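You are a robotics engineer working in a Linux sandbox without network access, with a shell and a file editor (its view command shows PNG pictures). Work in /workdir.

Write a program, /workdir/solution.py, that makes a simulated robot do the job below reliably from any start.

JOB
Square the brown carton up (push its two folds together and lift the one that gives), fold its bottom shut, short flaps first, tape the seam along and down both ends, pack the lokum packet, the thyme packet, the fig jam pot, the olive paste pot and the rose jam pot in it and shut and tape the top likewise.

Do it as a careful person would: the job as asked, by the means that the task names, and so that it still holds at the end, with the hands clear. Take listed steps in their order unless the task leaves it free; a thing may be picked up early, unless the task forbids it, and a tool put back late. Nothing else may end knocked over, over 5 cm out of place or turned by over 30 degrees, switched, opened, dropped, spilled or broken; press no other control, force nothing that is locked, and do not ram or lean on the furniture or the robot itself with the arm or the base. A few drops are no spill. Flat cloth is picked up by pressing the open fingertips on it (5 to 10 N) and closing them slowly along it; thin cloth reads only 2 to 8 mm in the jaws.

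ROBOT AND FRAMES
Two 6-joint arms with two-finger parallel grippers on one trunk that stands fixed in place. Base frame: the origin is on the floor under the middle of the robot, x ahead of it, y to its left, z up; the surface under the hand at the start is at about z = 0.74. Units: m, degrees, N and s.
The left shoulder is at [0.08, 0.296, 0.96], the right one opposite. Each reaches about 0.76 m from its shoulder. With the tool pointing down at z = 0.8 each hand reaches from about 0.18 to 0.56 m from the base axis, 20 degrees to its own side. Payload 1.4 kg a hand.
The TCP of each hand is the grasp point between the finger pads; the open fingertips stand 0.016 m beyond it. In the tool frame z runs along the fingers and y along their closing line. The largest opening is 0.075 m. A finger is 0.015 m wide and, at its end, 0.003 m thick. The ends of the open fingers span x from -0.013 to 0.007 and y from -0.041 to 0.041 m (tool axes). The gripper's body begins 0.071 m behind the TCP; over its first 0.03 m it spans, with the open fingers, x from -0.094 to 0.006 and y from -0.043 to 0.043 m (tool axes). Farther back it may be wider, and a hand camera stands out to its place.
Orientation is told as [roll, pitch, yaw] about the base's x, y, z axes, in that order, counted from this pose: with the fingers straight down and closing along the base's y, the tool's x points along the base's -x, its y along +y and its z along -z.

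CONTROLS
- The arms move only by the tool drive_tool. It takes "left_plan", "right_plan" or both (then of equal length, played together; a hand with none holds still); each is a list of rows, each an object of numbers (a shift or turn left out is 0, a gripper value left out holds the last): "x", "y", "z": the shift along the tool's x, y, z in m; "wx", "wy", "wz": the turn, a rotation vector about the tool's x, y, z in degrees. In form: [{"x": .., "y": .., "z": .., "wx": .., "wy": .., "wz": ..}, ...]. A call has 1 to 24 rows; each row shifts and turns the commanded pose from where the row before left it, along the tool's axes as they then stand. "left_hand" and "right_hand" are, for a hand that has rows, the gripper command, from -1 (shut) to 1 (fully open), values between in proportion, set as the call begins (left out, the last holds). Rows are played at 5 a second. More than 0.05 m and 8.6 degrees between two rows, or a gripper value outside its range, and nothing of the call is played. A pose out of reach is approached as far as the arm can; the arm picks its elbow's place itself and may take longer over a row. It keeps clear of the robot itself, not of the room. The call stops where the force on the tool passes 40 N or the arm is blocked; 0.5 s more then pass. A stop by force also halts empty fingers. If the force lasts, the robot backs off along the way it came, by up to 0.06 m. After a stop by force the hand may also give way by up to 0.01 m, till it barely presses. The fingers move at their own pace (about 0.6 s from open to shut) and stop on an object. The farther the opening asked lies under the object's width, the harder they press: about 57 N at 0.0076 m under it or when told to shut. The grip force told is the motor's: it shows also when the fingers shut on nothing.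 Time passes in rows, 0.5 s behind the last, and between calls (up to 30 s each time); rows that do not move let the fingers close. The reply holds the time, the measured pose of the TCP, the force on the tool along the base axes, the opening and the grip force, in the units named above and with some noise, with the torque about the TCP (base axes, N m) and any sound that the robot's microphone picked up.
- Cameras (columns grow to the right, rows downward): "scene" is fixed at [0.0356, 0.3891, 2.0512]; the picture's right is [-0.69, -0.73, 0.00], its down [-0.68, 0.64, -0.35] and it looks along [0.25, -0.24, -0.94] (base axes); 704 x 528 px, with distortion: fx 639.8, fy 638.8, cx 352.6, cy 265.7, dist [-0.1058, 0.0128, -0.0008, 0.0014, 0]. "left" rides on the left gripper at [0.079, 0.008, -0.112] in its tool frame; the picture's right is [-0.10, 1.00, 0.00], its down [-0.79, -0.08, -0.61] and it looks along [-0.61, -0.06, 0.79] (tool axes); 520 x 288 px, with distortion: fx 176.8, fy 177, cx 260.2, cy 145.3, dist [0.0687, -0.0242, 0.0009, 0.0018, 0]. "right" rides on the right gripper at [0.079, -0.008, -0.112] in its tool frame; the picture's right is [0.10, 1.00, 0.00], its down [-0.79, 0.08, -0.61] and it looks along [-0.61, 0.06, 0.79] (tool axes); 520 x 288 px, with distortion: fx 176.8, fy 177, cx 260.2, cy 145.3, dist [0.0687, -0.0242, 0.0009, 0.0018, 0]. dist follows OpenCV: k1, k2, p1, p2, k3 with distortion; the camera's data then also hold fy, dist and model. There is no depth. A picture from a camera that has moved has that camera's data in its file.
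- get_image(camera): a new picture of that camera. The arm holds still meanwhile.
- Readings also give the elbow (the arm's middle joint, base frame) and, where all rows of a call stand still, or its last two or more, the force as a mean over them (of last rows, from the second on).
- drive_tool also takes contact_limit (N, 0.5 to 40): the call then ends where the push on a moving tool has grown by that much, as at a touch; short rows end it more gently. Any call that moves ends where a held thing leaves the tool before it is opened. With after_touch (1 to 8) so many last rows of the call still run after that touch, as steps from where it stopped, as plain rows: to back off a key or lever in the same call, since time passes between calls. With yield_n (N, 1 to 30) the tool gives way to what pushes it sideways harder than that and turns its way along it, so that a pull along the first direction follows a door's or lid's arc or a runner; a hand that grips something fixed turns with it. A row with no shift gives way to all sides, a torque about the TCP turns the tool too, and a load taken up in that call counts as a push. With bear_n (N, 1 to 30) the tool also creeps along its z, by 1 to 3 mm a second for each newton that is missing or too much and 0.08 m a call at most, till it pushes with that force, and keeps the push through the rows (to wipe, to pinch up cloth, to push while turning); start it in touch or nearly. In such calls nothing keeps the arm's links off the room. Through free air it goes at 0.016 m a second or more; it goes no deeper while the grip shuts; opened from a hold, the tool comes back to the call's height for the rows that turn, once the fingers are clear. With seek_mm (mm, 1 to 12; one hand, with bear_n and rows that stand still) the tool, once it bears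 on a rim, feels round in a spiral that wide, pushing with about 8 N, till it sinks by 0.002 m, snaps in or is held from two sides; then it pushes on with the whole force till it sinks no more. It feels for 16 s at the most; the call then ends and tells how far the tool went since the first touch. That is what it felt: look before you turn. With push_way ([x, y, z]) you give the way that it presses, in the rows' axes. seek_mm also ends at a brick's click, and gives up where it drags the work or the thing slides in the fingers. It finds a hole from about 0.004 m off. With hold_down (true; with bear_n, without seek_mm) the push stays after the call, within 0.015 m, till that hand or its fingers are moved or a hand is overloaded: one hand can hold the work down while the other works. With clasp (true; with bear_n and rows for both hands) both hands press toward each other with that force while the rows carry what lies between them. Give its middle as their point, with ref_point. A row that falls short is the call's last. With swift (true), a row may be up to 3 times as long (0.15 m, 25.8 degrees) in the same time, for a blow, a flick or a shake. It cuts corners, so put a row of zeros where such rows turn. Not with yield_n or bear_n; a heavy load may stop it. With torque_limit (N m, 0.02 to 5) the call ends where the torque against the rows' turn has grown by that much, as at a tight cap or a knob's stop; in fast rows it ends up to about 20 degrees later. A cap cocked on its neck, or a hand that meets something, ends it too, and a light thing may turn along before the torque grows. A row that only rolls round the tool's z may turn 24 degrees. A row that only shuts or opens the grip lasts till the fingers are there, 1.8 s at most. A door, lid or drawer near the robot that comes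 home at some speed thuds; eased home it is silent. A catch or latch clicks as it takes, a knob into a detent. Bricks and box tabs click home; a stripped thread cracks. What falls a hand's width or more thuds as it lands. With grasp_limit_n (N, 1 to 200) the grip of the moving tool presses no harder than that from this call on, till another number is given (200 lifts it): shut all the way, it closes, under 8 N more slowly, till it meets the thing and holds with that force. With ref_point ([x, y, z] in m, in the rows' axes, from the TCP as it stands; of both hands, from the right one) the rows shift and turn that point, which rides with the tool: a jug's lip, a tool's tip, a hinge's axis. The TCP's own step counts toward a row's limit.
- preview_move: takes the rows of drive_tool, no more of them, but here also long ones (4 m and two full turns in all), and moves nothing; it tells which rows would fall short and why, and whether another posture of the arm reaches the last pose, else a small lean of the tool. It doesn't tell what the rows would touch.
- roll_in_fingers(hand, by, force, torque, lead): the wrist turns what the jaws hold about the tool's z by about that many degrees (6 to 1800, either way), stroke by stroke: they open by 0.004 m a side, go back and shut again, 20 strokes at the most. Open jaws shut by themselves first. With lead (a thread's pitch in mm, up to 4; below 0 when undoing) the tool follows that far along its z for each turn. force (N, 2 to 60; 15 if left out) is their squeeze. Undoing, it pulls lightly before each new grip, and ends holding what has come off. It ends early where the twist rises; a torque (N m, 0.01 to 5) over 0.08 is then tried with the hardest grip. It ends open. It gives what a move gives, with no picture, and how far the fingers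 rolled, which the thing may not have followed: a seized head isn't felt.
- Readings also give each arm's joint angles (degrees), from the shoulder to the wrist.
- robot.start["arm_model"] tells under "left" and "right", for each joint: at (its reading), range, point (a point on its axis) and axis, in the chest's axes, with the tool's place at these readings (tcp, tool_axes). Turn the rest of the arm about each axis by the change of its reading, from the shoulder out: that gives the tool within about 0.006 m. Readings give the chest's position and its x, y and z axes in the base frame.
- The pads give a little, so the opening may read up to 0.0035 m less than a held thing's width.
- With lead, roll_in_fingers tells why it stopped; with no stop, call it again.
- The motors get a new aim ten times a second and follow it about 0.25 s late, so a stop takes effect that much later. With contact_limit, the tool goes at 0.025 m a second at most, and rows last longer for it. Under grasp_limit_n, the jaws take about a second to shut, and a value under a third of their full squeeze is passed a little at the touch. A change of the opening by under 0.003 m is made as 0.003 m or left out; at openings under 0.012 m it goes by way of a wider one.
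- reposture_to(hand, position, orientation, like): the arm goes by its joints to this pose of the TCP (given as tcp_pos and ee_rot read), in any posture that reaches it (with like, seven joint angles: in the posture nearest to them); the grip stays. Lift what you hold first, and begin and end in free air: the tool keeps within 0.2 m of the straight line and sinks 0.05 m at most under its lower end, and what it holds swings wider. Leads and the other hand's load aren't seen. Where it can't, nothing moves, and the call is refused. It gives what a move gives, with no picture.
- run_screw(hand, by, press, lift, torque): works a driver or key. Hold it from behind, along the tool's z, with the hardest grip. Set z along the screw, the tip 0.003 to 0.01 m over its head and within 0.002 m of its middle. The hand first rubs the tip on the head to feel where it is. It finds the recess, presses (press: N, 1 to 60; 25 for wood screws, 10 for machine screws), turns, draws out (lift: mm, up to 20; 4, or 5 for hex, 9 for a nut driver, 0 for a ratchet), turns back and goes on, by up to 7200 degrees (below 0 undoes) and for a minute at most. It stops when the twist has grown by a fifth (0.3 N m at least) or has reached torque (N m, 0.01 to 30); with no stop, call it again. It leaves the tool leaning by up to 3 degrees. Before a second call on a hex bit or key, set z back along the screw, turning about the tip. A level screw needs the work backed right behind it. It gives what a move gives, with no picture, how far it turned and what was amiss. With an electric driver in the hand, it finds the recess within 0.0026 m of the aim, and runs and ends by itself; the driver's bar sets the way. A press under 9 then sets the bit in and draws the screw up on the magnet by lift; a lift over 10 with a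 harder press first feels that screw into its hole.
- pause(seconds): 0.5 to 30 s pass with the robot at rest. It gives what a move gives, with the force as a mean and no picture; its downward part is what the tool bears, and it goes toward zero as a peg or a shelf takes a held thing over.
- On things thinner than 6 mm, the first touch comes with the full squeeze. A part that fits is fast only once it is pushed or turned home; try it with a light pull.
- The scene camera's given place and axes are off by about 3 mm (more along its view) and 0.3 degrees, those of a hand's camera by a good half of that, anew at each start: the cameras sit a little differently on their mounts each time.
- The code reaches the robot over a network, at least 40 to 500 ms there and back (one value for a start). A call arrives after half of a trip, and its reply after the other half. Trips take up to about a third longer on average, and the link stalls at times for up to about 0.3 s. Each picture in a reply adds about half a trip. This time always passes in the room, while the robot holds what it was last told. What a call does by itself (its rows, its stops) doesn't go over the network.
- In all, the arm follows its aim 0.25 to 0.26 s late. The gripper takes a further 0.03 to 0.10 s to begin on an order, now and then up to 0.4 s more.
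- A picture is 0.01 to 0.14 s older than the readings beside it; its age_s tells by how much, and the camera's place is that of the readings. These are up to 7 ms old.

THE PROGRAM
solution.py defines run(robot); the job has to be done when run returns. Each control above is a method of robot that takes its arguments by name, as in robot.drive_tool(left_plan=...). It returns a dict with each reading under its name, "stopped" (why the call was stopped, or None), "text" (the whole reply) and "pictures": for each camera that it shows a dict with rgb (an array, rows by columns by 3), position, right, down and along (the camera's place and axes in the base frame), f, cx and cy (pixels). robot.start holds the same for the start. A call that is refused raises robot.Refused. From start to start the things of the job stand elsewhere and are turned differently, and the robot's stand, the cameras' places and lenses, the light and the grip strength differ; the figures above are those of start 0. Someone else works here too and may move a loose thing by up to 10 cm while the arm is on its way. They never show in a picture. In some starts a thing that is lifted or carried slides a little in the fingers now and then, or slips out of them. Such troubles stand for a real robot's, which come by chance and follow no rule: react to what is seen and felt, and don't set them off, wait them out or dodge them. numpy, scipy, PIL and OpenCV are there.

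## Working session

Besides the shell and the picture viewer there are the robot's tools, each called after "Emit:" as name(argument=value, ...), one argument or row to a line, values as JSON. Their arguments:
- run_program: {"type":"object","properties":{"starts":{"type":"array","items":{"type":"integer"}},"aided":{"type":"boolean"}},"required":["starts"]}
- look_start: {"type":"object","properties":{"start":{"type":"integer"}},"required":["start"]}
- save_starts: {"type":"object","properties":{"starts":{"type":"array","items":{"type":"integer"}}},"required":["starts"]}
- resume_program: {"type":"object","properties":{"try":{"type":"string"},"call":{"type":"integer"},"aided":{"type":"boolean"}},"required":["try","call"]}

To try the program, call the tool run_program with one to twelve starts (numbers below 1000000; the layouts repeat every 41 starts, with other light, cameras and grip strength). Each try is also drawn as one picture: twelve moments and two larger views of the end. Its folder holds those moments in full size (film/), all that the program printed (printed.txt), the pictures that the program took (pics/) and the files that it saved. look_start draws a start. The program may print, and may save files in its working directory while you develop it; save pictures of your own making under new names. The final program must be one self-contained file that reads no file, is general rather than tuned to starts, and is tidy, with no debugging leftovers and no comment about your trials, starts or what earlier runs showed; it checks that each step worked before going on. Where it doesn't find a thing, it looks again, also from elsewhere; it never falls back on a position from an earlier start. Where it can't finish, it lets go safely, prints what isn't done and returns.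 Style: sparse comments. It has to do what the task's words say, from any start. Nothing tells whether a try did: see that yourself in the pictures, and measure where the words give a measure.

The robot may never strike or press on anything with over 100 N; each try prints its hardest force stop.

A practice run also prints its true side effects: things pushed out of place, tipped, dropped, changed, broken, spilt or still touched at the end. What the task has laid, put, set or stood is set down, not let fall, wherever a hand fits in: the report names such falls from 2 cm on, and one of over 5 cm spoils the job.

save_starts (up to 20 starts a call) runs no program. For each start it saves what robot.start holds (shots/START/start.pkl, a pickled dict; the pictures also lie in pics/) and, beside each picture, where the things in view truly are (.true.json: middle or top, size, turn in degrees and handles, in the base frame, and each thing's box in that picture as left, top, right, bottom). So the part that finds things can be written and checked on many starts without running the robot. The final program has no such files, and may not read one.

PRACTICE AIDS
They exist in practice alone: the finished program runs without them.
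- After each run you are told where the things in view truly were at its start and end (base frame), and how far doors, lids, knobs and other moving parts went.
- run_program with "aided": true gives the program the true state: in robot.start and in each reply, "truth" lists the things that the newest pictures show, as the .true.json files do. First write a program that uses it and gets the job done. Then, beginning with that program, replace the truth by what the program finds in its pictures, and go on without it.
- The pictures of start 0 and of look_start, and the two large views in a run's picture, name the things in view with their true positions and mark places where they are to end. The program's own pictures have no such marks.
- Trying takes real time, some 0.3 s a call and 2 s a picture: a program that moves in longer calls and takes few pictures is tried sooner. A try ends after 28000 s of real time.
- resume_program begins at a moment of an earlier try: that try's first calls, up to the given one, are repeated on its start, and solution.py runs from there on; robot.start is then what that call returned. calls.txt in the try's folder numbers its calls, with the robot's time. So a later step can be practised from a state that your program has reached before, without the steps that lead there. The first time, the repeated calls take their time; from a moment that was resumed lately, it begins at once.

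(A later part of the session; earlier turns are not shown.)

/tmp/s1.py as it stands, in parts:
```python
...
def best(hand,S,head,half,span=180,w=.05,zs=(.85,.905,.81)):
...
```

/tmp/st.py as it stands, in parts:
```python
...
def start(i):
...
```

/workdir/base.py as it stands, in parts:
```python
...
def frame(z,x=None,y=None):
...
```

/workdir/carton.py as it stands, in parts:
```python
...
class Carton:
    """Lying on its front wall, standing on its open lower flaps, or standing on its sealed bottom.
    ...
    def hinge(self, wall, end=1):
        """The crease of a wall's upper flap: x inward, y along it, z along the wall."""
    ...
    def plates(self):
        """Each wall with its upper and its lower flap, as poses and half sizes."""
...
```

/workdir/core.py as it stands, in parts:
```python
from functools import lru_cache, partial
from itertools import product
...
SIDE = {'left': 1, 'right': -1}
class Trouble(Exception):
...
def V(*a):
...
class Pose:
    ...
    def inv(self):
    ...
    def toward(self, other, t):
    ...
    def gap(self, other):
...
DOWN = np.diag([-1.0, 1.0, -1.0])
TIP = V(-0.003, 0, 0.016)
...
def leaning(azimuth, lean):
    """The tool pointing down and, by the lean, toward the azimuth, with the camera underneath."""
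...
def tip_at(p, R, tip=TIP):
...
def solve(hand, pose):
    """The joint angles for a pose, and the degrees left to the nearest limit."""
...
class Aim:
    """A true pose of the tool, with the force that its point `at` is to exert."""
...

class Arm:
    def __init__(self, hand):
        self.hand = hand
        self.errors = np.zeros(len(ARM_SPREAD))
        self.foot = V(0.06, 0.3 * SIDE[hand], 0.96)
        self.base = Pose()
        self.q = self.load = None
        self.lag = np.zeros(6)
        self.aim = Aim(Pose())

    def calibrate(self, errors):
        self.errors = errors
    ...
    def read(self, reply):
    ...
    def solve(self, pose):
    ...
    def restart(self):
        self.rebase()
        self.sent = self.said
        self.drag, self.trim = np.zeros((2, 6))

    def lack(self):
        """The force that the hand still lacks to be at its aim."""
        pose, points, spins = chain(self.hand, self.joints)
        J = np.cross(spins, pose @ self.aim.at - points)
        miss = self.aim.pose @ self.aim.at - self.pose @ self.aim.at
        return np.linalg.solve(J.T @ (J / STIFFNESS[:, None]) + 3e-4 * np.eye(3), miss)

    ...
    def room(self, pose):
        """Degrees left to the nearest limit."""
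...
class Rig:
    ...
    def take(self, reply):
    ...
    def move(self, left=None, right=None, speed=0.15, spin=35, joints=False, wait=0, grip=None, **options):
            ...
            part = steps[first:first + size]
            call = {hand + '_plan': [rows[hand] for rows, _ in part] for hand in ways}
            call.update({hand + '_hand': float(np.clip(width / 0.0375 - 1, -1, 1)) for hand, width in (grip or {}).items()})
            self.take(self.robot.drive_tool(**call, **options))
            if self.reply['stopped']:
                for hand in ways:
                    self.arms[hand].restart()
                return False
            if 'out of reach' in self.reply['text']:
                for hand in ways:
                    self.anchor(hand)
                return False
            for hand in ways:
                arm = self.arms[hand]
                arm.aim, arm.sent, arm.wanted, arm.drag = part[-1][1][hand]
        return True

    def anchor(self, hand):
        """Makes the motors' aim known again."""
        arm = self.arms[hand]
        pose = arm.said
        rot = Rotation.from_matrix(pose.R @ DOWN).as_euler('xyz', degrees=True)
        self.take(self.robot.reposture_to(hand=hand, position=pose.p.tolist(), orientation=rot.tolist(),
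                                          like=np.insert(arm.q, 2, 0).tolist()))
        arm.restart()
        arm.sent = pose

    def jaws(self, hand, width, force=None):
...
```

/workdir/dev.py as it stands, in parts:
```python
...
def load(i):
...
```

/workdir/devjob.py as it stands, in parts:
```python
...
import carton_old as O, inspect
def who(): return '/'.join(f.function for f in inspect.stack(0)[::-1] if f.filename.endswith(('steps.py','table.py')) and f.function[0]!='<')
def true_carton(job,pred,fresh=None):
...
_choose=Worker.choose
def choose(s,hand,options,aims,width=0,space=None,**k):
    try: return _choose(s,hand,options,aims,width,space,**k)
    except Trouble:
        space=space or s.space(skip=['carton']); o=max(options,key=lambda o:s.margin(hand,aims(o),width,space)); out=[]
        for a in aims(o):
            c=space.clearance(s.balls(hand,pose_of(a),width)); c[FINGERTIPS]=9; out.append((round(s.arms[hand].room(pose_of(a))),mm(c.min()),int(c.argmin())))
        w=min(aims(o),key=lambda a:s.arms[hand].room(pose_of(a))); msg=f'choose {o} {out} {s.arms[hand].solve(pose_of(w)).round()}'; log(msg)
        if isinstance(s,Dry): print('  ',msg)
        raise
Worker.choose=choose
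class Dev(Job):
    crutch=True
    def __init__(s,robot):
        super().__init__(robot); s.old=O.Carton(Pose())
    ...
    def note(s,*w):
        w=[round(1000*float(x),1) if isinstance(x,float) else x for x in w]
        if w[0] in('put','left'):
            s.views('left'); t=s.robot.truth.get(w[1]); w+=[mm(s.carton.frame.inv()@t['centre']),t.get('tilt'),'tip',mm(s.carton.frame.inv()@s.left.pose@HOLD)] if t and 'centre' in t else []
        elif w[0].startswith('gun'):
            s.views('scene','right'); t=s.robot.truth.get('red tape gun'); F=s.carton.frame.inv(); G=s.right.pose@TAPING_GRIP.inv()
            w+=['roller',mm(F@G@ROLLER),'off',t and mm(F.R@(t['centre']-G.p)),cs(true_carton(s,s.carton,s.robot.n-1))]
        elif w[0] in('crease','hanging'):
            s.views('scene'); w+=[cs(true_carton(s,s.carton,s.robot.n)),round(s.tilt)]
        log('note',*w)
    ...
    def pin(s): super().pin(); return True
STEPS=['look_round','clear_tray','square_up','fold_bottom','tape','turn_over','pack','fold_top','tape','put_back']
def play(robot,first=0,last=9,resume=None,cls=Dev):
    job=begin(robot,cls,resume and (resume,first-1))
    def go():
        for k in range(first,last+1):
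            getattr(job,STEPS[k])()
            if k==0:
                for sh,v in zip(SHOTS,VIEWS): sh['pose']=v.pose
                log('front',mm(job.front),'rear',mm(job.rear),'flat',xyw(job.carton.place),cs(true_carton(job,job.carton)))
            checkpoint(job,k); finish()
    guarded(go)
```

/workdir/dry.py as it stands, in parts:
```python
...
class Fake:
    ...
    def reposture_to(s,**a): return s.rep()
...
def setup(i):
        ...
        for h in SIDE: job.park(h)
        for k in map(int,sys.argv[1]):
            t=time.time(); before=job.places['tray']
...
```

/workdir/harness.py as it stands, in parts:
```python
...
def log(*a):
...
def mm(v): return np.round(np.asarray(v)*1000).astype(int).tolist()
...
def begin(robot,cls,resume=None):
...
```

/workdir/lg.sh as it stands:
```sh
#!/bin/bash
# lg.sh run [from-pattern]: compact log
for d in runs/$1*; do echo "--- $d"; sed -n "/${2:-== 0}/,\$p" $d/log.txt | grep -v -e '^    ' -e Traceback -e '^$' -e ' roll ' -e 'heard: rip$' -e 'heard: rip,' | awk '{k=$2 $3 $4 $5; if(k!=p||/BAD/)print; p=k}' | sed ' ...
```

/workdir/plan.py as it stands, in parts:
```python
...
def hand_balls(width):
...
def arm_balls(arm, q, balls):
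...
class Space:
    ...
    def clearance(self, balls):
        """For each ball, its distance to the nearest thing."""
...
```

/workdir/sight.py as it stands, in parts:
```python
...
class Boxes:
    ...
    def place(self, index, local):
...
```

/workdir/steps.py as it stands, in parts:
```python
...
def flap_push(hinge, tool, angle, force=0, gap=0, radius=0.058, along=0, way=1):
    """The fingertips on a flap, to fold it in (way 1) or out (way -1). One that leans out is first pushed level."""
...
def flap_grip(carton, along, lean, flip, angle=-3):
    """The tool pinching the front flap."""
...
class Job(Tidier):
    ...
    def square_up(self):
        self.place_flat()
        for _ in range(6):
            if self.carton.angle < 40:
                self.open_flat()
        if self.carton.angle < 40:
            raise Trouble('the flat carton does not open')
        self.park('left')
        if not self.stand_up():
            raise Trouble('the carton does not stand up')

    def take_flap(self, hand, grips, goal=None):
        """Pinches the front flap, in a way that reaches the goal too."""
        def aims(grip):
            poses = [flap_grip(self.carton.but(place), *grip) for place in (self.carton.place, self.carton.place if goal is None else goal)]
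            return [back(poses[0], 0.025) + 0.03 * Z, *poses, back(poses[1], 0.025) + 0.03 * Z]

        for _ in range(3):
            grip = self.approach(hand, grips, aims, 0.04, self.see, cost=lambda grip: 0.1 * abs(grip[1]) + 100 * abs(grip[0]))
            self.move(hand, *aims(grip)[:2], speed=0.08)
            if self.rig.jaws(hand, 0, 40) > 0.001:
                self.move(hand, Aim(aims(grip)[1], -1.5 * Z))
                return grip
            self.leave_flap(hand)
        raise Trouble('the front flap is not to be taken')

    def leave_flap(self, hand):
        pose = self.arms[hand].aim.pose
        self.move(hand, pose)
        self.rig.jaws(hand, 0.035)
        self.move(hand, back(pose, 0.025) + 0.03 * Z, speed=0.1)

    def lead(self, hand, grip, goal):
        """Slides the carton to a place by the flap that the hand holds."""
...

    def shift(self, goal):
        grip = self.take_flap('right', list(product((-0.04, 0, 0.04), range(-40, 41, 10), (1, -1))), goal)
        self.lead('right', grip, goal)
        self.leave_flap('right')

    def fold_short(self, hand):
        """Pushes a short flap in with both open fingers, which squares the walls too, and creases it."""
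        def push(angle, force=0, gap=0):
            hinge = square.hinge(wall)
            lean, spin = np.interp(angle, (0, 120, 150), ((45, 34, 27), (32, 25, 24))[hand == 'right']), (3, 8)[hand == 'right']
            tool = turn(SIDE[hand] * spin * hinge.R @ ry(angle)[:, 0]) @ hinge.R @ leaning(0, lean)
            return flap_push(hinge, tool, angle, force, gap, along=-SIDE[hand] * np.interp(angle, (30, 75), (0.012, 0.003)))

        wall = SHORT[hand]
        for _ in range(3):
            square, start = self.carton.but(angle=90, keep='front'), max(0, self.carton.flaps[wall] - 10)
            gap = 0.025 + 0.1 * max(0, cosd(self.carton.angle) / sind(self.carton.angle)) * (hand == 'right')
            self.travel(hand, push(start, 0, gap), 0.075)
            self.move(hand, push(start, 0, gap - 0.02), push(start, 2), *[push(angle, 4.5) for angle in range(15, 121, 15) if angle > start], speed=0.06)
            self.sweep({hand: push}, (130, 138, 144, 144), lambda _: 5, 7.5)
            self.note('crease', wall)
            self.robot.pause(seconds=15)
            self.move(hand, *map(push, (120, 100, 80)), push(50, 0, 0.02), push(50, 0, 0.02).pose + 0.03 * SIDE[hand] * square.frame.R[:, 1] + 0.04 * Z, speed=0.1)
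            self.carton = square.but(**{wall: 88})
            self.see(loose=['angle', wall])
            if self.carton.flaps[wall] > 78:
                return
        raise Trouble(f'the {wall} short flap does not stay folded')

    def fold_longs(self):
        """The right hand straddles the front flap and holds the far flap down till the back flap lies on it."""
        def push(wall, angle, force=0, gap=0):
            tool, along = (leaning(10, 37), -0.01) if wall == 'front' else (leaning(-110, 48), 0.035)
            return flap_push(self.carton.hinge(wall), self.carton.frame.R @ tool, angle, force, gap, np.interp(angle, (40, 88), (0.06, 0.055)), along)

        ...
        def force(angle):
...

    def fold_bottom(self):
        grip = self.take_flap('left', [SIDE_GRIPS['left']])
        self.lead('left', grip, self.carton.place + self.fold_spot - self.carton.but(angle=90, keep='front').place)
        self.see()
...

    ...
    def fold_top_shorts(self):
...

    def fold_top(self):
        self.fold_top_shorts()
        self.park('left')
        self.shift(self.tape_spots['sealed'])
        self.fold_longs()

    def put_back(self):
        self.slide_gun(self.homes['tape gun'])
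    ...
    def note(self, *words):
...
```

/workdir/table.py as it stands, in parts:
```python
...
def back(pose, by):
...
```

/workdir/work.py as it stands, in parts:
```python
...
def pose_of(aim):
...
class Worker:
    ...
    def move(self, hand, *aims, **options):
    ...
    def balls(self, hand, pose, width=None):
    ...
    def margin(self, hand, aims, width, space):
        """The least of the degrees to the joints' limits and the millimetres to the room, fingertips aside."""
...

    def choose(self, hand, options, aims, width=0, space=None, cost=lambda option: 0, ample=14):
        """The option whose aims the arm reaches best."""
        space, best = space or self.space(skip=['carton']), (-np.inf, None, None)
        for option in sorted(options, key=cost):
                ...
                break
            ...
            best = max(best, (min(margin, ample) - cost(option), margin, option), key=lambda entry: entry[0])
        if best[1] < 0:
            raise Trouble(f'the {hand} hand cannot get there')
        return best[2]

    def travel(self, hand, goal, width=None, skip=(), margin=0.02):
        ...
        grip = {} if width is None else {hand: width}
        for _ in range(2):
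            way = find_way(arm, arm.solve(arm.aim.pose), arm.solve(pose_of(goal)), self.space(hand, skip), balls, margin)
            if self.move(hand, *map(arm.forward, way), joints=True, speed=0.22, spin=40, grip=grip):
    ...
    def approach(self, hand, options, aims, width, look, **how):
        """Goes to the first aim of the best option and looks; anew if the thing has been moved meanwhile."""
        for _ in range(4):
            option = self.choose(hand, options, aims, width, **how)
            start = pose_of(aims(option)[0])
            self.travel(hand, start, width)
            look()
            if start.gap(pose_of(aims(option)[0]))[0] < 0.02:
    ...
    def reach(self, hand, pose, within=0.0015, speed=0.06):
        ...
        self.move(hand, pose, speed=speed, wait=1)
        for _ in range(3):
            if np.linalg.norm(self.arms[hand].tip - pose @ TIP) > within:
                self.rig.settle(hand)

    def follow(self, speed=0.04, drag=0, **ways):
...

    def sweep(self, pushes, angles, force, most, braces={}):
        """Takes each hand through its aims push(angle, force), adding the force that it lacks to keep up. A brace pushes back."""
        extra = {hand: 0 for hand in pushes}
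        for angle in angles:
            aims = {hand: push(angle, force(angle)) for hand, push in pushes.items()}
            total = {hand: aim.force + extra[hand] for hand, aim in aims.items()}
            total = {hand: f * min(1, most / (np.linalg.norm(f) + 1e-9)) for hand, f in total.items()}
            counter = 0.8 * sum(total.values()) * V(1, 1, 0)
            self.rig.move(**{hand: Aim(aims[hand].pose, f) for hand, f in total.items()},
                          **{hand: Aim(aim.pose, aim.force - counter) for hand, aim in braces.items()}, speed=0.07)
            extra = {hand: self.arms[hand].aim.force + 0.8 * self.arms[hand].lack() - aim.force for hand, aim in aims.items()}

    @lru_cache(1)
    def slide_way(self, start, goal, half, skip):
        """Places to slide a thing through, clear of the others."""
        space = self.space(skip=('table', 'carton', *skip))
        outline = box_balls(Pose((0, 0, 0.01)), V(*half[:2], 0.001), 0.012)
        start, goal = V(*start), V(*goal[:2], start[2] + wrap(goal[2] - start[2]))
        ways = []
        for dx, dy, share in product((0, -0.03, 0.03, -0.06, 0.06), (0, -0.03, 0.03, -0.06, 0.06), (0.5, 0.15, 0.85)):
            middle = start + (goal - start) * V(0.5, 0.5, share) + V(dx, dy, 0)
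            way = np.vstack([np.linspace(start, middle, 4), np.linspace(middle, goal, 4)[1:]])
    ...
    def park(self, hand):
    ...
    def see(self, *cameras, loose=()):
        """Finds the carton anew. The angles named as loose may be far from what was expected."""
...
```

View /workdir/v/a.png

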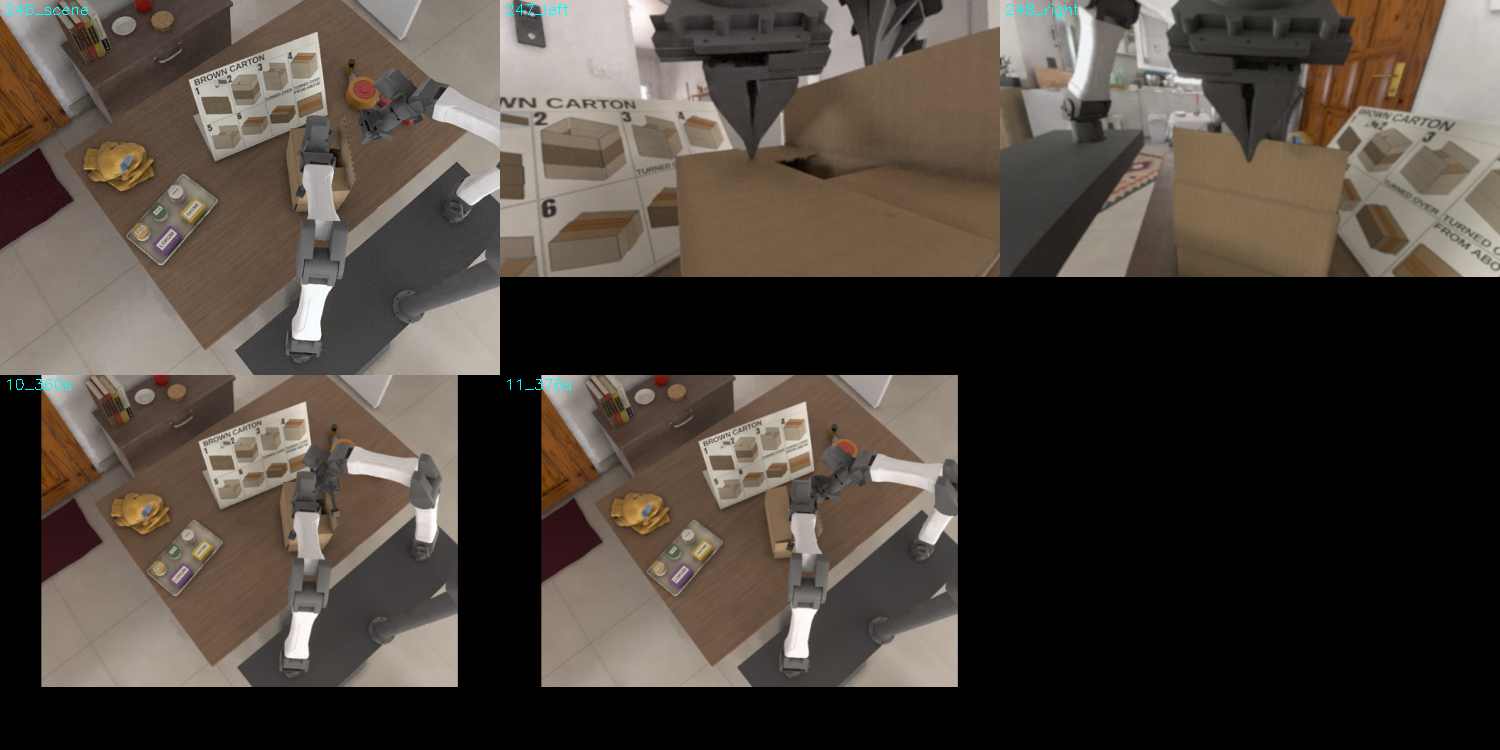

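```bash
cd /workdir
python - <<'E'
import re
def sub(f,a,b,n=1):
    s=open(f).read(); assert s.count(a)>=1,(f,a); open(f,'w').write(s.replace(a,b) if n==0 else s.replace(a,b,n))
sub('core.py','from functools','import re\nfrom functools')
sub('core.py','''            if 'out of reach' in self.reply['text']:
                for hand in ways:
                    self.anchor(hand)
                return False
            for hand in ways:
                arm = self.arms[hand]
                arm.aim, arm.sent, arm.wanted, arm.drag = part[-1][1][hand]
        return True

    def anchor(self, hand):
        """Makes the motors' aim known again."""
        arm = self.arms[hand]
        pose = arm.said
        rot = Rotation.from_matrix(pose.R @ DOWN).as_euler('xyz', degrees=True)
        self.take(self.robot.reposture_to(hand=hand, position=pose.p.tolist(), orientation=rot.tolist(),
                                          like=np.insert(arm.q, 2, 0).tolist()))
        arm.restart()
        arm.sent = pose
''','''            short = re.findall(r'(left|right) hand out of reach\\D*(\\d+).*?short by ([\\d.]+) m and ([\\d.]+)', self.reply['text'])
            for hand in ways:
                arm = self.arms[hand]
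                for _, played in part[:int(short[0][1])] if short else part:
                    before = arm.sent
                    arm.aim, arm.sent, arm.wanted, arm.drag = played[hand]
                for name, _, shift, angle in short:
                    if name == hand:
                        length, turned = arm.sent.gap(before)
                        arm.sent = arm.sent.toward(before, min(1, (float(shift) + 0.003 * float(angle)) / (length + 0.003 * turned + 1e-9)))
                        arm.astray = True
            if short:
                return False
        return True

    def anchor(self, hand):
        """In free air: makes the motors' aim known again after a row fell short."""
        arm = self.arms[hand]
        pose = arm.said
        rot = Rotation.from_matrix(pose.R @ DOWN).as_euler('xyz', degrees=True)
        try:
            self.take(self.robot.reposture_to(hand=hand, position=pose.p.tolist(), orientation=rot.tolist(),
                                              like=np.insert(arm.q, 2, 0).tolist()))
        except self.robot.Refused:
            return
        arm.restart()
        arm.sent = pose
''')
sub('core.py','''        self.sent = self.said
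''','''        self.sent, self.astray = self.said, False
''')
sub('core.py','''class Arm:
''','''class Arm:
    astray = False

''')
sub('work.py','''        """The option whose aims the arm reaches best."""
        space, best''','''        """The option whose aims the arm reaches best, or None."""
        space, best''')
sub('work.py','''        if best[1] < 0:
            raise Trouble(f'the {hand} hand cannot get there')
        return best[2]''','''        return best[2] if best[1] >= 0 else None''')
sub('work.py','''            option = self.choose(hand, options, aims, width, **how)
''','''            option = self.choose(hand, options, aims, width, **how)
            if option is None:
                raise Trouble(f'the {hand} hand cannot get there')
''')
sub('work.py','''        for _ in range(2):
            way = find_way''','''        for _ in range(3):
            if arm.astray:
                self.rig.anchor(hand)
            way = find_way''')
s=open('work.py').read()
a=s.index('    def sweep'); b=s.index('    @lru_cache(1)')
s=s[:a]+'''    def sweep(self, pushes, angles, force, most, braces={}):
        """Takes each hand through its aims push(angle, force), adding the force that it lacks to keep up. A brace holds the carton in place."""
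        def capped(f):
            return f * min(1, most / (np.linalg.norm(f) + 1e-9))

        extra = dict.fromkeys(SIDE, 0)
        for angle in angles:
            aims = {hand: push(angle, force(angle)) for hand, push in pushes.items()}
            for _ in range(3):
                added = {hand: capped(aim.force + extra[hand]) - aim.force for hand, aim in aims.items()}
                counter = -sum(aim.force for aim in aims.values()) * V(0.5, 0.5, 0)
                added.update({hand: capped(counter + extra[hand]) for hand in braces})
                every = {**aims, **braces}
                self.rig.move(**{hand: Aim(aim.pose, aim.force + added[hand]) for hand, aim in every.items()}, speed=0.07)
                extra = {hand: added[hand] + 0.8 * self.arms[hand].lack() for hand in aims}
                extra.update({hand: added[hand] - counter + 0.8 * self.arms[hand].lack(V(1, 1, 0)) * V(1, 1, 0) for hand in braces})
                self.note('sweep', angle, every)
                if sum(np.hypot(*(aim.pose @ TIP - self.arms[hand].tip)[:2]) for hand, aim in every.items()) < 0.007 * len(every):
                    break

'''+s[b:]
open('work.py','w').write(s)
sub('core.py','def lack(self):','def lack(self, along=1):')
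sub('core.py','3e-4 * np.eye(3), miss)','3e-4 * np.eye(3), miss * along)')
s=open('steps.py').read()
a=s.index('    def take_flap'); b=s.index('    def leave_flap')
s=s[:a]+'''    def flap_aims(self, goal, grip):
        poses = [flap_grip(self.carton.but(place), *grip) for place in (self.carton.place, goal)]
        return [back(poses[0], 0.025) + 0.03 * Z, *poses, back(poses[1], 0.025) + 0.03 * Z]

    def take_flap(self, hand, grips, goal=None):
        """Pinches the front flap, in a way that reaches the goal too."""
        aims = partial(self.flap_aims, goal)
        for _ in range(3):
            grip = self.approach(hand, grips, aims, 0.04, self.see, cost=lambda grip: 0.1 * abs(grip[1]) + 100 * abs(grip[0]))
            self.move(hand, *aims(grip)[:2], speed=0.08)
            if self.rig.jaws(hand, 0, 40) > 0.001:
                self.move(hand, Aim(aims(grip)[1], -1.5 * Z))
                return grip
            self.leave_flap(hand)
        raise Trouble('the front flap is not to be taken')

'''+s[b:]
a=s.index('    def shift'); b=s.index('    def fold_short')
s=s[:a]+'''    def shift(self, goal):
        """Slides the standing carton to a place, with as many grips as the turn takes."""
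        grips = list(product((-0.04, 0, 0.04), range(-40, 41, 10), (1, -1)))
        for attempt in range(5):
            miss = goal - self.carton.place
            if np.hypot(*miss[:2]) < 0.01 + 0.003 * attempt and abs(miss[2]) < 3 + attempt:
                return
            for share in (1, 0.7, 0.5, 0.3):
                stage = self.carton.place + share * miss
                grip = self.choose('right', grips, partial(self.flap_aims, stage), 0.04)
                if grip and self.margin('right', self.flap_aims(stage, grip), 0.04, self.space(skip=['carton'])) > 5:
                    break
            self.lead('right', self.take_flap('right', grips, stage), stage)
            self.leave_flap('right')
            self.see('scene', 'right')
        raise Trouble('the carton does not get to its place')

'''+s[b:]
open('steps.py','w').write(s)
sub('steps.py','''        def push(wall, angle, force=0, gap=0):
            tool, along = (leaning(10, 37), -0.01) if wall == 'front' else (leaning(-110, 48), 0.035)
            return flap_push(self.carton.hinge(wall), self.carton.frame.R @ tool, angle, force, gap, np.interp(angle, (40, 88), (0.06, 0.055)), along)''',
'''        def push(wall, angle, force=0, gap=0):
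            tool, along = (leaning(10, 37), -0.025) if wall == 'front' else (leaning(-120, 48), 0.03)
            return flap_push(self.carton.hinge(wall), self.carton.frame.R @ tool, angle, force, gap, np.interp(angle, (40, 88), (0.06, 0.05)), along)''')
s=open('devjob.py').read()
a=s.index('def choose'); b=s.index('Worker.choose=')
s=s[:a]+'''def choose(s,hand,options,aims,width=0,space=None,**k):
    r=_choose(s,hand,options,aims,width,space,**k)
    if r is None and inspect.stack(0)[1].function=='approach':
        space=space or s.space(skip=['carton']); o=max(options,key=lambda o:s.margin(hand,aims(o),width,space)); out=[]
        for a in aims(o):
            c=space.clearance(s.balls(hand,pose_of(a),width)); c[FINGERTIPS]=9; out.append((round(s.arms[hand].room(pose_of(a))),mm(c.min()),int(c.argmin())))
        w=min(aims(o),key=lambda a:s.arms[hand].room(pose_of(a))); msg=f'choose {o} {out} {s.arms[hand].solve(pose_of(w)).round()}'; log(msg)
        if isinstance(s,Dry): print('  ',msg)
    return r
def cmd_gap(s):
    B={h:arm_balls(Arm(h),solve(h,a.sent)[0],hand_balls(a.width)) for h,a in s.arms.items()}
    return mm(Space([(Pose((9,9,9)),V(0,0,0))],B['left']).clearance(B['right']).min())
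'''+s[b:]
s=s.replace('''        w=[round(1000''','''        if w[0]=='sweep':
            F=s.carton.frame.inv()
            return log('swp',w[1],*[f"{h[0]}{mm(F.R@(s.arms[h].tip-a.pose@TIP))}{(F.R@s.arms[h].aim.force).round().astype(int).tolist()}".replace(' ','') for h,a in w[2].items()],'gap',cmd_gap(s))
        w=[round(1000''')
open('devjob.py','w').write(s)
sub('steps.py','for place in (self.carton.place, goal)]','for place in (self.carton.place, self.carton.place if goal is None else goal)]')
sub('lg.sh',"-e ' roll '","-e ' roll ' -e ' swp '")
E
cat > solution.py <<'E'
import sys; sys.path.insert(0,'/workdir')
from devjob import *
def run(robot):
    play(robot,3,9,resume='059_start%d'%{220:34}.get(round(robot.start['time']),7 if robot.start['time']<260 else 13))
E
grep -h "== 2" runs/059*/log.txt; timeout 500 python dry.py 123456789 34 7 2>&1 | tail -30
```

```text
#180 == 2 t=311 cpu=24 real=329
#127 == 2 t=220 cpu=22 real=228
#122 == 2 t=213 cpu=23 real=227
layout 34 front 218 rear 628
   ARMS fold_bottom/fold_longs 6
   ROOMr tape/run_tape 7
   TIGHTl turn_over/both 0 [ 24.  65.  32.  84.  30. -90.]
   ARMS pack/splay -1
   ARMS fold_top/fold_longs 6
   time 895
layout 7 front 274 rear 657
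   ARMS fold_bottom/fold_longs 6
   ROOMr tape/run_tape 7
   TIGHTl turn_over/both 0 [ 24.  65.  32.  84.  30. -90.]
   ARMS pack/splay 0
   TIGHTl pack/pack_good 4 [-11.  65.  38.  67.  90.   1.]
   ARMS fold_top/fold_longs 6
   time 895
```

Emit:
resume_program(
  try="059_start34",
  call=127,
  aided=true,
)

```text
start 34: the program ran to its end; ended at 350 s after 87 calls; force stops 0; side effects: w carton front bottom is still touched; picture: runs/060_start34/film.png
truly, at the start (base frame, m): brown carton middle [0.444, -0.048, 0.742], turned -100.0 degrees; lokum packet middle [0.545, 0.395, 0.759], turned -77.0 degrees; brown carton inside top [0.4, -0.04, 0.813], turned -100.0 degrees; thyme packet middle [0.571, 0.278, 0.761], turned -77.0 degrees; fig jam pot middle [0.614, 0.441, 0.765], turned -77.0 degrees; olive paste pot middle [0.632, 0.363, 0.765], turned -77.0 degrees; rose jam pot middle [0.649, 0.285, 0.765], turned -77.0 degrees; brown carton left bottom flap middle [0.368, -0.004, 0.748], turned to 0.0 degrees (shut 90.0, open 0.0); brown carton front bottom flap middle [0.359, -0.033, 0.742], turned to 0.0 degrees (shut 90.0, open 0.0); brown carton back bottom flap middle [0.334, -0.171, 0.751], turned to 0.0 degrees (shut 90.0, open 0.0); brown carton left wall middle [0.449, -0.019, 0.748], turned to 2.0 degrees (shut 90.0, open 0.0); brown carton back wall middle [0.419, -0.186, 0.751], turned to 178.0 degrees (shut 90.0, open 0.0); brown carton left top flap middle [0.53, -0.033, 0.748], turned to 0.0 degrees (shut 90.0, open 0.0); brown carton front top flap middle [0.529, -0.063, 0.742], turned to 0.0 degrees (shut 90.0, open 0.0); brown carton back top flap middle [0.504, -0.201, 0.751], turned to 0.0 degrees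 (shut 90.0, open 0.0)
truly, at the end (base frame, m): brown carton middle [0.349, -0.121, 0.861], turned -89.0 degrees; lokum packet middle [0.545, 0.395, 0.759], turned -77.0 degrees; brown carton inside top [0.415, -0.12, 0.913], turned -89.0 degrees; thyme packet middle [0.571, 0.278, 0.761], turned -77.0 degrees; fig jam pot middle [0.614, 0.441, 0.765], turned -77.0 degrees; olive paste pot middle [0.632, 0.363, 0.765], turned -77.0 degrees; rose jam pot middle [0.649, 0.285, 0.765], turned -77.0 degrees; brown carton front bottom flap middle [0.34, -0.121, 0.947], turned to 1.1 degrees (shut 90.0, open 0.0); brown carton left bottom flap middle [0.409, -0.021, 0.951], turned to -0.6 degrees (shut 90.0, open 0.0); brown carton right bottom flap middle [0.418, -0.189, 0.918], turned to 85.8 degrees (shut 90.0, open 0.0); brown carton left wall middle [0.418, -0.021, 0.869], turned to 87.2 degrees (shut 90.0, open 0.0); brown carton back bottom flap middle [0.483, -0.125, 0.963], turned to -1.4 degrees (shut 90.0, open 0.0); brown carton back wall middle [0.492, -0.125, 0.877], turned to 92.8 degrees (shut 90.0, open 0.0); brown carton left top flap middle [0.427, -0.021, 0.787], turned to 0.0 degrees (shut 90.0, open 0.0); brown carton back top flap middle [0.5, -0.125, 0.791], turned to 1.1 degrees (shut 90.0, open 0.0); red tape gun middle [0.514, -0.446, 0.769], turned 7.0 degrees
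truly, parts that move: brown carton left bottom flap turns from 90 (shut) to 0 (open) degrees: 0 at the start, -0.7 to 0.1 on the way, -0.6 at the end; brown carton front bottom flap turns from 90 (shut) to 0 (open) degrees: 0 at the start, -6.9 to 1.1 on the way, 1.1 at the end; brown carton back bottom flap turns from 90 (shut) to 0 (open) degrees: 0 at the start, -8.1 to 3.5 on the way, -1.4 at the end; brown carton left wall turns from 90 (shut) to 0 (open) degrees: 2 at the start, 2 to 115.5 on the way, 87.2 at the end; brown carton back wall turns from 90 (shut) to 0 (open) degrees: 178 at the start, 64.5 to 178 on the way, 92.8 at the end; brown carton left top flap turns from 90 (shut) to 0 (open) degrees: 0 at the start, 0 to 0 on the way, 0 at the end; brown carton front top flap turns from 90 (shut) to 0 (open) degrees: 0 at the start, -1.5 to 3.4 on the way, -0.1 at the end; brown carton back top flap turns from 90 (shut) to 0 (open) degrees: 0 at the start, 0 to 9.1 on the way, 1.1 at the end
EXC Trouble('the front flap is not to be taken')
```

```bash
cd /workdir && W=200 ./lg.sh 060 "." | head -30; python pv.py 060 3 500 $(ls runs/060_start34/pics | grep png | tail -3 | sed 's/.png//') f06 f08 f11
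```

```text
--- runs/060_start34
#127 see take_flap o(407 -86 -0.7) 58 -0,1,1,0 [5, 13] [-3. -0.] BAD o(411 -74 -3.6) 58 2,10,4,-2 
#141 see fold_bottom o(397 -156 0.2) 58 -2,1,1,-1 [-2, -7] [-1. -3.] 
#157 note crease far o(409 -94 1.2) 108 -5,23,-1,-1 0
#162 see fold_short o(407 -135 1.4) 71 -3,10,-1,-1 [3, 12] [-1. 21.] BAD o(409 -124 0.3) 92 -5,90,4,4 
#177 note crease far o(418 -124 1.4) 87 -6,122,-4,-1 0
#182 see fold_short o(424 -122 2.0) 87 -1,86,-1,-1 [-17, 11] [-3. 3.] BAD o(407 -111 -0.5) 90 3,78,0,-1 tilt 5
#186 see take_flap o(424 -122 1.9) 87 -1,86,-1,-1 [0, 3] [ 0. -2.] tilt 5
#195 see take_flap o(422 -123 1.5) 87 0,86,-1,-1 [3, 5] [ 1. -2.] tilt 6
#204 see take_flap o(421 -123 1.0) 87 1,86,-1,-1 [4, 3] [ 0. -3.] tilt 6
 harness.py 61, in guarded
 devjob.py 87, in go
 steps.py 240, in fold_bottom
 steps.py 145, in take_flap
core.Trouble: the front flap is not to be taken
```

View /workdir/v/a.png

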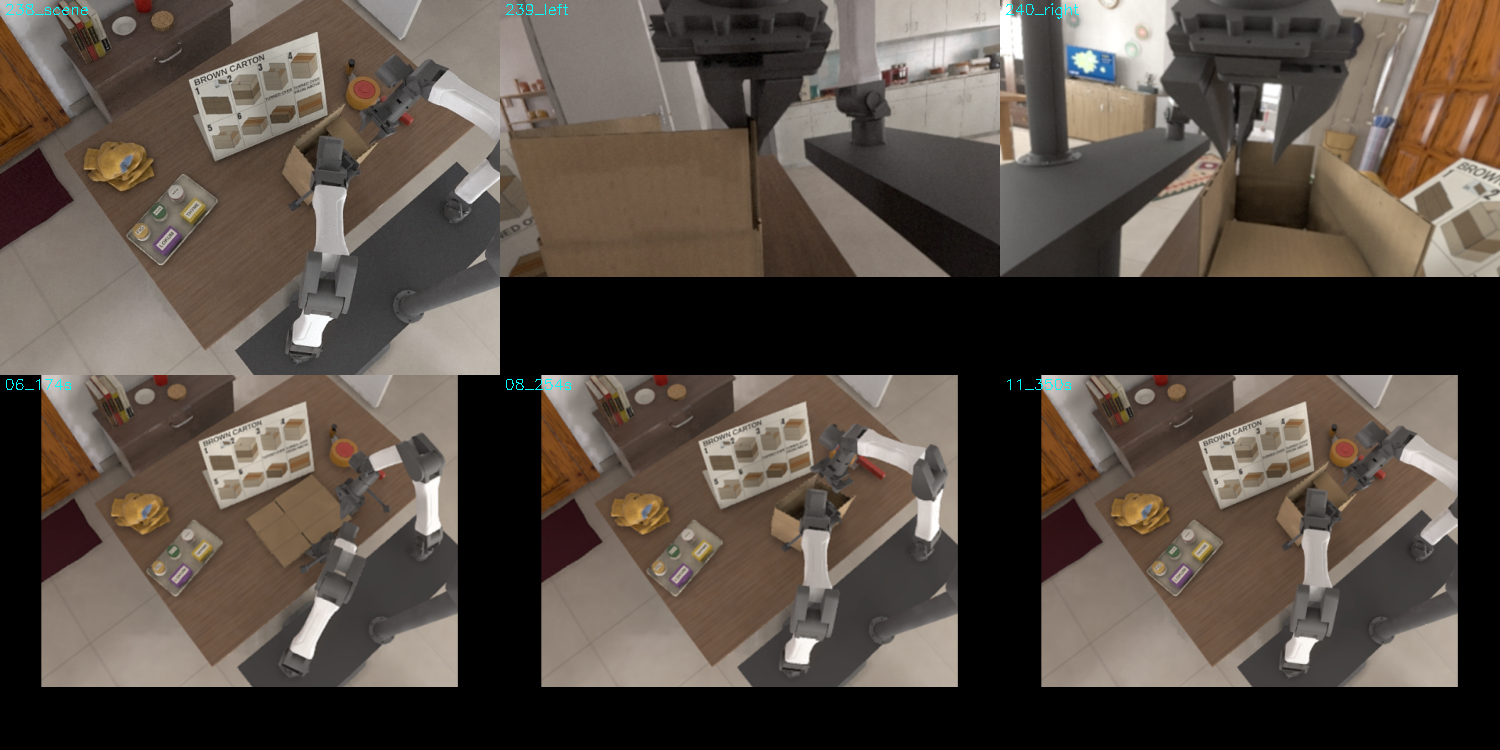

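```bash
cd /workdir && python - <<'E'
def sub(f,a,b,n=1):
    s=open(f).read(); assert s.count(a)>=1,(f,a); open(f,'w').write(s.replace(a,b) if n==0 else s.replace(a,b,n))
sub('devjob.py','''def play(robot,first=0,last=9,resume=None,cls=Dev):
    job=begin(robot,cls,resume and (resume,first-1))
''','''def play(robot,last=9,cls=Dev):
    resume,first=None,0
    if robot.start['time']>1:
        def gap(f):
            j=pickle.load(open(f,'rb'))[0]
            return max(abs(j.arms[h].q-np.delete(robot.start[h+'_joint angles'],2)).max() for h in SIDE)
        f=min(sorted(glob.glob('/workdir/runs/0[5-9]*/state_[0-9]*.pkl')+glob.glob('/workdir/runs/[1-9]*/state_[0-9]*.pkl'))[::-1][:150],key=gap); assert gap(f)<.3,(f,gap(f))
        k=f.split('state_')[1][:-4]; resume,first=(f.split('/')[-2],k),int(k)+1
    job=begin(robot,cls,resume)
''')
sub('devjob.py',"STEPS=['look_round','clear_tray','square_up','fold_bottom','tape','turn_over','pack','fold_top','tape','put_back']",
"STEPS=['look_round','clear_tray','square_up','fold_bottom_shorts','shut','tape','turn_over','pack','fold_top_shorts','shut','tape','put_back']")
sub('devjob.py','last=9','last=11')
sub('steps.py','def fold_bottom(self)','def fold_bottom_shorts(self)')
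sub('steps.py','''        self.park('left')
        self.shift(self.tape_spots['open'])
        self.fold_longs()
''','''
    def shut(self):
        self.park('left')
        self.shift(self.tape_spots[self.carton.stance])
        self.fold_longs()
''')
sub('steps.py','''    def fold_top(self):
        self.fold_top_shorts()
        self.park('left')
        self.shift(self.tape_spots['sealed'])
        self.fold_longs()

''','')
sub('dry.py','map(int,sys.argv[1])','[int(c,16) for c in sys.argv[1]]')
E
rm -f runs/05[5-8]*/state_*.pkl
cat > solution.py <<'E'
import sys; sys.path.insert(0,'/workdir')
from devjob import *
def run(robot):
    play(robot)
E
```

```text
(no output)
```

Emit:
resume_program(
  try="059_start34",
  call=127,
  aided=true,
)

```text
start 34: the program ran to its end; ended at 433 s after 150 calls; force stops 0; side effects: none; picture: runs/061_start34/film.png
truly, at the start (base frame, m): brown carton middle [0.444, -0.048, 0.742], turned -100.0 degrees; lokum packet middle [0.545, 0.395, 0.759], turned -77.0 degrees; brown carton inside top [0.4, -0.04, 0.813], turned -100.0 degrees; thyme packet middle [0.571, 0.278, 0.761], turned -77.0 degrees; fig jam pot middle [0.614, 0.441, 0.765], turned -77.0 degrees; olive paste pot middle [0.632, 0.363, 0.765], turned -77.0 degrees; rose jam pot middle [0.649, 0.285, 0.765], turned -77.0 degrees; brown carton left bottom flap middle [0.368, -0.004, 0.748], turned to 0.0 degrees (shut 90.0, open 0.0); brown carton front bottom flap middle [0.359, -0.033, 0.742], turned to 0.0 degrees (shut 90.0, open 0.0); brown carton back bottom flap middle [0.334, -0.171, 0.751], turned to 0.0 degrees (shut 90.0, open 0.0); brown carton left wall middle [0.449, -0.019, 0.748], turned to 2.0 degrees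 (shut 90.0, open 0.0); brown carton back wall middle [0.419, -0.186, 0.751], turned to 178.0 degrees (shut 90.0, open 0.0); brown carton left top flap middle [0.53, -0.033, 0.748], turned to 0.0 degrees (shut 90.0, open 0.0); brown carton front top flap middle [0.529, -0.063, 0.742], turned to 0.0 degrees (shut 90.0, open 0.0); brown carton back top flap middle [0.504, -0.201, 0.751], turned to 0.0 degrees (shut 90.0, open 0.0)
truly, at the end (base frame, m): brown carton middle [0.334, -0.215, 0.861], turned -39.0 degrees; lokum packet middle [0.545, 0.395, 0.759], turned -77.0 degrees; brown carton inside top [0.379, -0.159, 0.906], turned -39.0 degrees; thyme packet middle [0.571, 0.278, 0.761], turned -77.0 degrees; fig jam pot middle [0.614, 0.441, 0.765], turned -77.0 degrees; olive paste pot middle [0.632, 0.363, 0.765], turned -77.0 degrees; rose jam pot middle [0.649, 0.285, 0.765], turned -77.0 degrees; brown carton front bottom flap middle [0.334, -0.215, 0.948], turned to -0.3 degrees (shut 90.0, open 0.0); brown carton back bottom flap middle [0.418, -0.12, 0.943], turned to 29.3 degrees (shut 90.0, open 0.0); brown carton right bottom flap middle [0.433, -0.201, 0.91], turned to 87.4 degrees (shut 90.0, open 0.0); brown carton back wall middle [0.429, -0.106, 0.861], turned to 92.1 degrees (shut 90.0, open 0.0); brown carton left bottom flap middle [0.329, -0.119, 0.914], turned to 80.5 degrees (shut 90.0, open 0.0); brown carton left wall middle [0.302, -0.096, 0.861], turned to 87.9 degrees (shut 90.0, open 0.0); brown carton back top flap middle [0.428, -0.107, 0.775], turned to 0.9 degrees (shut 90.0, open 0.0); brown carton front top flap middle [0.334, -0.215, 0.775], turned to 0.4 degrees (shut 90.0, open 0.0); brown carton right top flap middle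 [0.46, -0.225, 0.779], turned to 0.0 degrees (shut 90.0, open 0.0)
truly, parts that move: brown carton left bottom flap turns from 90 (shut) to 0 (open) degrees: 0 at the start, 0 to 147.3 on the way, 80.5 at the end; brown carton front bottom flap turns from 90 (shut) to 0 (open) degrees: 0 at the start, -3.7 to 3.2 on the way, -0.3 at the end; brown carton back bottom flap turns from 90 (shut) to 0 (open) degrees: 0 at the start, -10.8 to 52.2 on the way, 29.3 at the end; brown carton left wall turns from 90 (shut) to 0 (open) degrees: 2 at the start, 2 to 91.5 on the way, 87.9 at the end; brown carton back wall turns from 90 (shut) to 0 (open) degrees: 178 at the start, 88.5 to 178 on the way, 92.1 at the end; brown carton left top flap turns from 90 (shut) to 0 (open) degrees: 0 at the start, 0 to 0 on the way, 0 at the end; brown carton front top flap turns from 90 (shut) to 0 (open) degrees: 0 at the start, -0.6 to 7.2 on the way, 0.4 at the end; brown carton back top flap turns from 90 (shut) to 0 (open) degrees: 0 at the start, -0.8 to 0.9 on the way, 0.9 at the end
EXC Trouble('the long flaps do not fold')
```

```bash
cd /workdir && sed -n '/== 3/,$p' runs/061_start34/log.txt | grep -v '^    ' | cut -c1-150 | head -70
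```

```text
#182 == 3 t=317 cpu=5 real=184
#189 see take_flap o(414 -130 -0.5) 87 -1,82,-1,96 err [-5, 4] [-0.  0.]  
#201 see shift o(419 -109 27.2) 87 -1,82,-1,96 err [-5, 2] [-0. -0.]  
#206 see take_flap o(419 -109 27.2) 87 -1,82,-1,96 err [-4, 2] [-0.  0.]  
#218 see shift o(426 -84 55.7) 87 -1,82,-1,96 err [-4, 2] [-0.  0.]  
#221 see fold_longs o(426 -84 55.7) 87 -1,82,-1,96 err [-4, 4] [ 0. -1.]  
#225 see fold_longs o(426 -84 55.7) 87 -1,82,-1,96 err [-5, 4] [0. 0.]  
#228 swp 6 l[-1,-1,-6][-1,0,0] r[0,1,2][1,0,-2] gap 28
#229 swp 14 l[0,0,-5][-3,1,0] r[0,1,2][3,0,-3] gap 10
#230 swp 24 l[4,0,-3][-4,2,0] r[0,2,2][5,0,-3] gap -7
#231 swp 36 l[7,1,-1][-4,2,-1] r[0,2,1][5,-1,-4] gap -4
#232 swp 50 l[7,0,2][-5,1,-3] r[-1,1,1][4,-1,-4] gap -1
#233 swp 65 l[13,-4,9][-5,1,-5] r[-3,1,1][3,-1,-4] gap -7
#234 swp 65 l[12,-5,9][-6,0,-6] r[-4,2,1][4,-1,-5] gap -16
#235 swp 65 l[10,-5,8][-8,-1,-8] r[-4,2,1][4,-1,-5] gap -25
#236 swp 78 l[13,-8,16][-7,-1,-9] r[-6,2,0][3,-2,-6] gap -18
#237 swp 78 l[12,-8,16][-7,-2,-8] r[-6,2,0][4,-2,-6] gap -22
#238 swp 78 l[12,-8,15][-7,-2,-8] r[-6,2,0][4,-2,-6] gap -25
#239 swp 88 l[14,-14,19][-6,-2,-9] r[-6,2,0][4,-2,-7] gap -13
#240 swp 88 l[13,-13,19][-6,-2,-9] r[-6,2,0][4,-2,-7] gap -16
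#241 swp 88 l[12,-14,19][-6,-1,-9] r[-6,2,0][5,-3,-7] gap -17
#242 swp 88 l[11,-14,17][-7,-1,-9] r[-6,2,0][6,-3,-8] gap -16
#243 swp 88 l[11,-14,16][-7,0,-9] r[-5,1,0][6,-3,-8] gap -13
#244   STOP stopped in row 1 (left hand): the arm was blocked (hand on something outside); the commanded pose is now the measured one
#244 swp 88 l[14,-24,20][0,0,0] r[-12,5,-1][0,0,0] gap 16
#245 note crease back [[0.0, 0.0, 0.0], [0.0, 0.0, 0.0]] o(424 -94 51.9) 87 1,91,42,86 0
#246   STOP stopped in row 4 (left hand): the arm was blocked (hand on something outside); the commanded pose is now the measured one
#252 see fold_longs o(409 -113 52.5) 87 3,88,32,84 err [13, 29] [4. 2.] BAD o(422 -84 56.3) 89 -5,88,91,87 
#256 see fold_longs o(396 -127 55.4) 87 0,88,32,81 err [9, 14] [-2.  1.] BAD o(405 -113 53.1) 88 6,84,32,83 tilt 7
#258 swp 6 r[15,6,13][1,0,0] l[-11,11,-7][-1,0,0] gap 87
#259 swp 6 r[15,5,13][0,-1,-2] l[-9,6,-4][0,-3,0] gap 95
#260 swp 6 r[10,3,13][-2,-2,-4] l[-6,-2,2][1,-4,0] gap 107
#261 swp 14 r[8,0,14][-1,-3,-7] l[-4,-1,1][0,-3,0] gap 97
#262 swp 24 r[-9,-15,-23][1,-4,-11] l[-5,2,-1][0,-2,0] gap 88
#263 swp 24 r[-8,-5,-17][0,-1,-4] l[-4,2,-2][1,-3,0] gap 84
#264 swp 36 r[-10,4,-10][-1,1,0] l[-1,1,-1][1,-3,0] gap 73
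#265 swp 50 r[-7,3,-3][-1,1,1] l[1,0,-1][2,-3,0] gap 66
#266 swp 65 r[-10,5,-7][-1,0,-1] l[5,-1,-1][2,-3,0] gap 68
#267 swp 65 r[-4,1,-6][0,0,0] l[5,-2,1][2,-3,0] gap 60
#268 swp 78 r[-7,4,-5][-1,0,0] l[5,-1,0][2,-3,0] gap 66
#269 swp 88 r[-10,3,-6][-2,0,0] l[5,-1,0][2,-3,0] gap 71
#270 swp 88 r[-6,1,-5][-1,0,0] l[5,-2,1][1,-3,0] gap 63
#271 swp 88 r[-3,0,-4][0,0,1] l[3,0,0][1,-3,0] gap 56
#272 note crease front [[2.6, -0.9, 0.0], [-0.1, -0.3, 1.0]] o(389 -156 49.9) 88 -0,87,29,80 0
#277 see fold_longs o(381 -161 50.9) 88 -0,87,29,80 err [18, 33] [ 6. -4.] BAD o(399 -127 57.3) 84 58,89,50,78 
#277 EXC Traceback (most recent call last):
  File "/workdir/harness.py", line 61, in guarded
  File "/workdir/devjob.py", line 94, in go
  File "/workdir/steps.py", line 248, in shut
  File "/workdir/steps.py", line 233, in fold_longs
core.Trouble: the long flaps do not fold
```

```bash
cd /workdir
cat > t/g1.py <<'E'
import sys; sys.path.insert(0,'/workdir')
from dry import *
os.chdir('/tmp/dry'); job=setup(34)
def gap(a,b): return 1000*Space([(Pose((9,9,9)),V(0,0,0))],a).clearance(b).min()
out=[]
for az,lean,roll,y in product((-100,-115,-130,-145,-160),(40,50,60),(-90,-60,-30,0,30,60,90),(0,.015,.03)):
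    m=[]
    for st in ('open','sealed'):
        c=Carton(st,[*job.tape_spots[st],88,0,90,0,90]); F=c.frame
        hold=F@tip_at(V(-.043,0,c.rim-.008),leaning(0,14)); B=job.balls('right',hold,.075)
        for a in (0,20,40,60,75,89):
            p=flap_push(c.hinge('back'),F.R@leaning(az,lean)@rz(roll),a,0,0,np.interp(a,(40,88),(.06,.052)),-y).pose
            A=job.balls('left',p,0)
            m.append((job.left.room(p),gap(A,B),1000*np.delete(Space(c.but(back=a).plates()+job.things['leaflet']+TRUNK).clearance(A),FINGERTIPS).min()+8))
    m=np.min(m,0); out.append((min(m[0],m[1]/2,m[2]),az,lean,roll,y,m.round()))
for o in sorted(out,key=lambda o:-o[0])[:14]: print(o[1:])
for st in ('open','sealed'):
    c=Carton(st,[*job.tape_spots[st],88,0,90,0,90]); hold=c.frame@tip_at(V(-.043,0,c.rim-.008),leaning(0,14)); B=job.balls('right',hold,.075)
    print(job.right.room(hold),job.right.room(hold+.085*Z),[mm(Space([c.but(back=a).plates()[7]]).clearance(B).min()) for a in (0,20,30,40,50,60,75,90)],mm(Space([c.plates()[1]]).clearance(B).min()))
E
python t/g1.py
```

```text
(-145, 60, -60, 0, array([15., 27., 15.]))
(-145, 50, -90, 0.015, array([14., 21., 16.]))
(-145, 50, -90, 0, array([10., 27., 16.]))
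(-145, 50, -60, 0, array([10., 20., 21.]))
(-145, 60, -60, 0.015, array([18., 19., 15.]))
(-145, 60, -90, 0.03, array([21., 21.,  9.]))
(-145, 60, -90, 0, array([15., 33.,  9.]))
(-145, 60, -90, 0.015, array([18., 25.,  9.]))
(-130, 60, -90, 0.015, array([31., 19.,  9.]))
(-130, 60, -90, 0, array([29., 21.,  9.]))
(-145, 60, -30, 0, array([18., 18., 21.]))
(-130, 60, -90, 0.03, array([33., 16.,  9.]))
(-130, 50, -90, 0, array([24., 16., 16.]))
(-145, 50, -90, 0.03, array([17., 16., 16.]))
31.48769532075368 18.003191957710612 [47, 26, 19, 17, 20, 24, 28, 31] -4
37.20629011249319 30.70170539805443 [47, 26, 19, 17, 20, 24, 28, 31] -4
```

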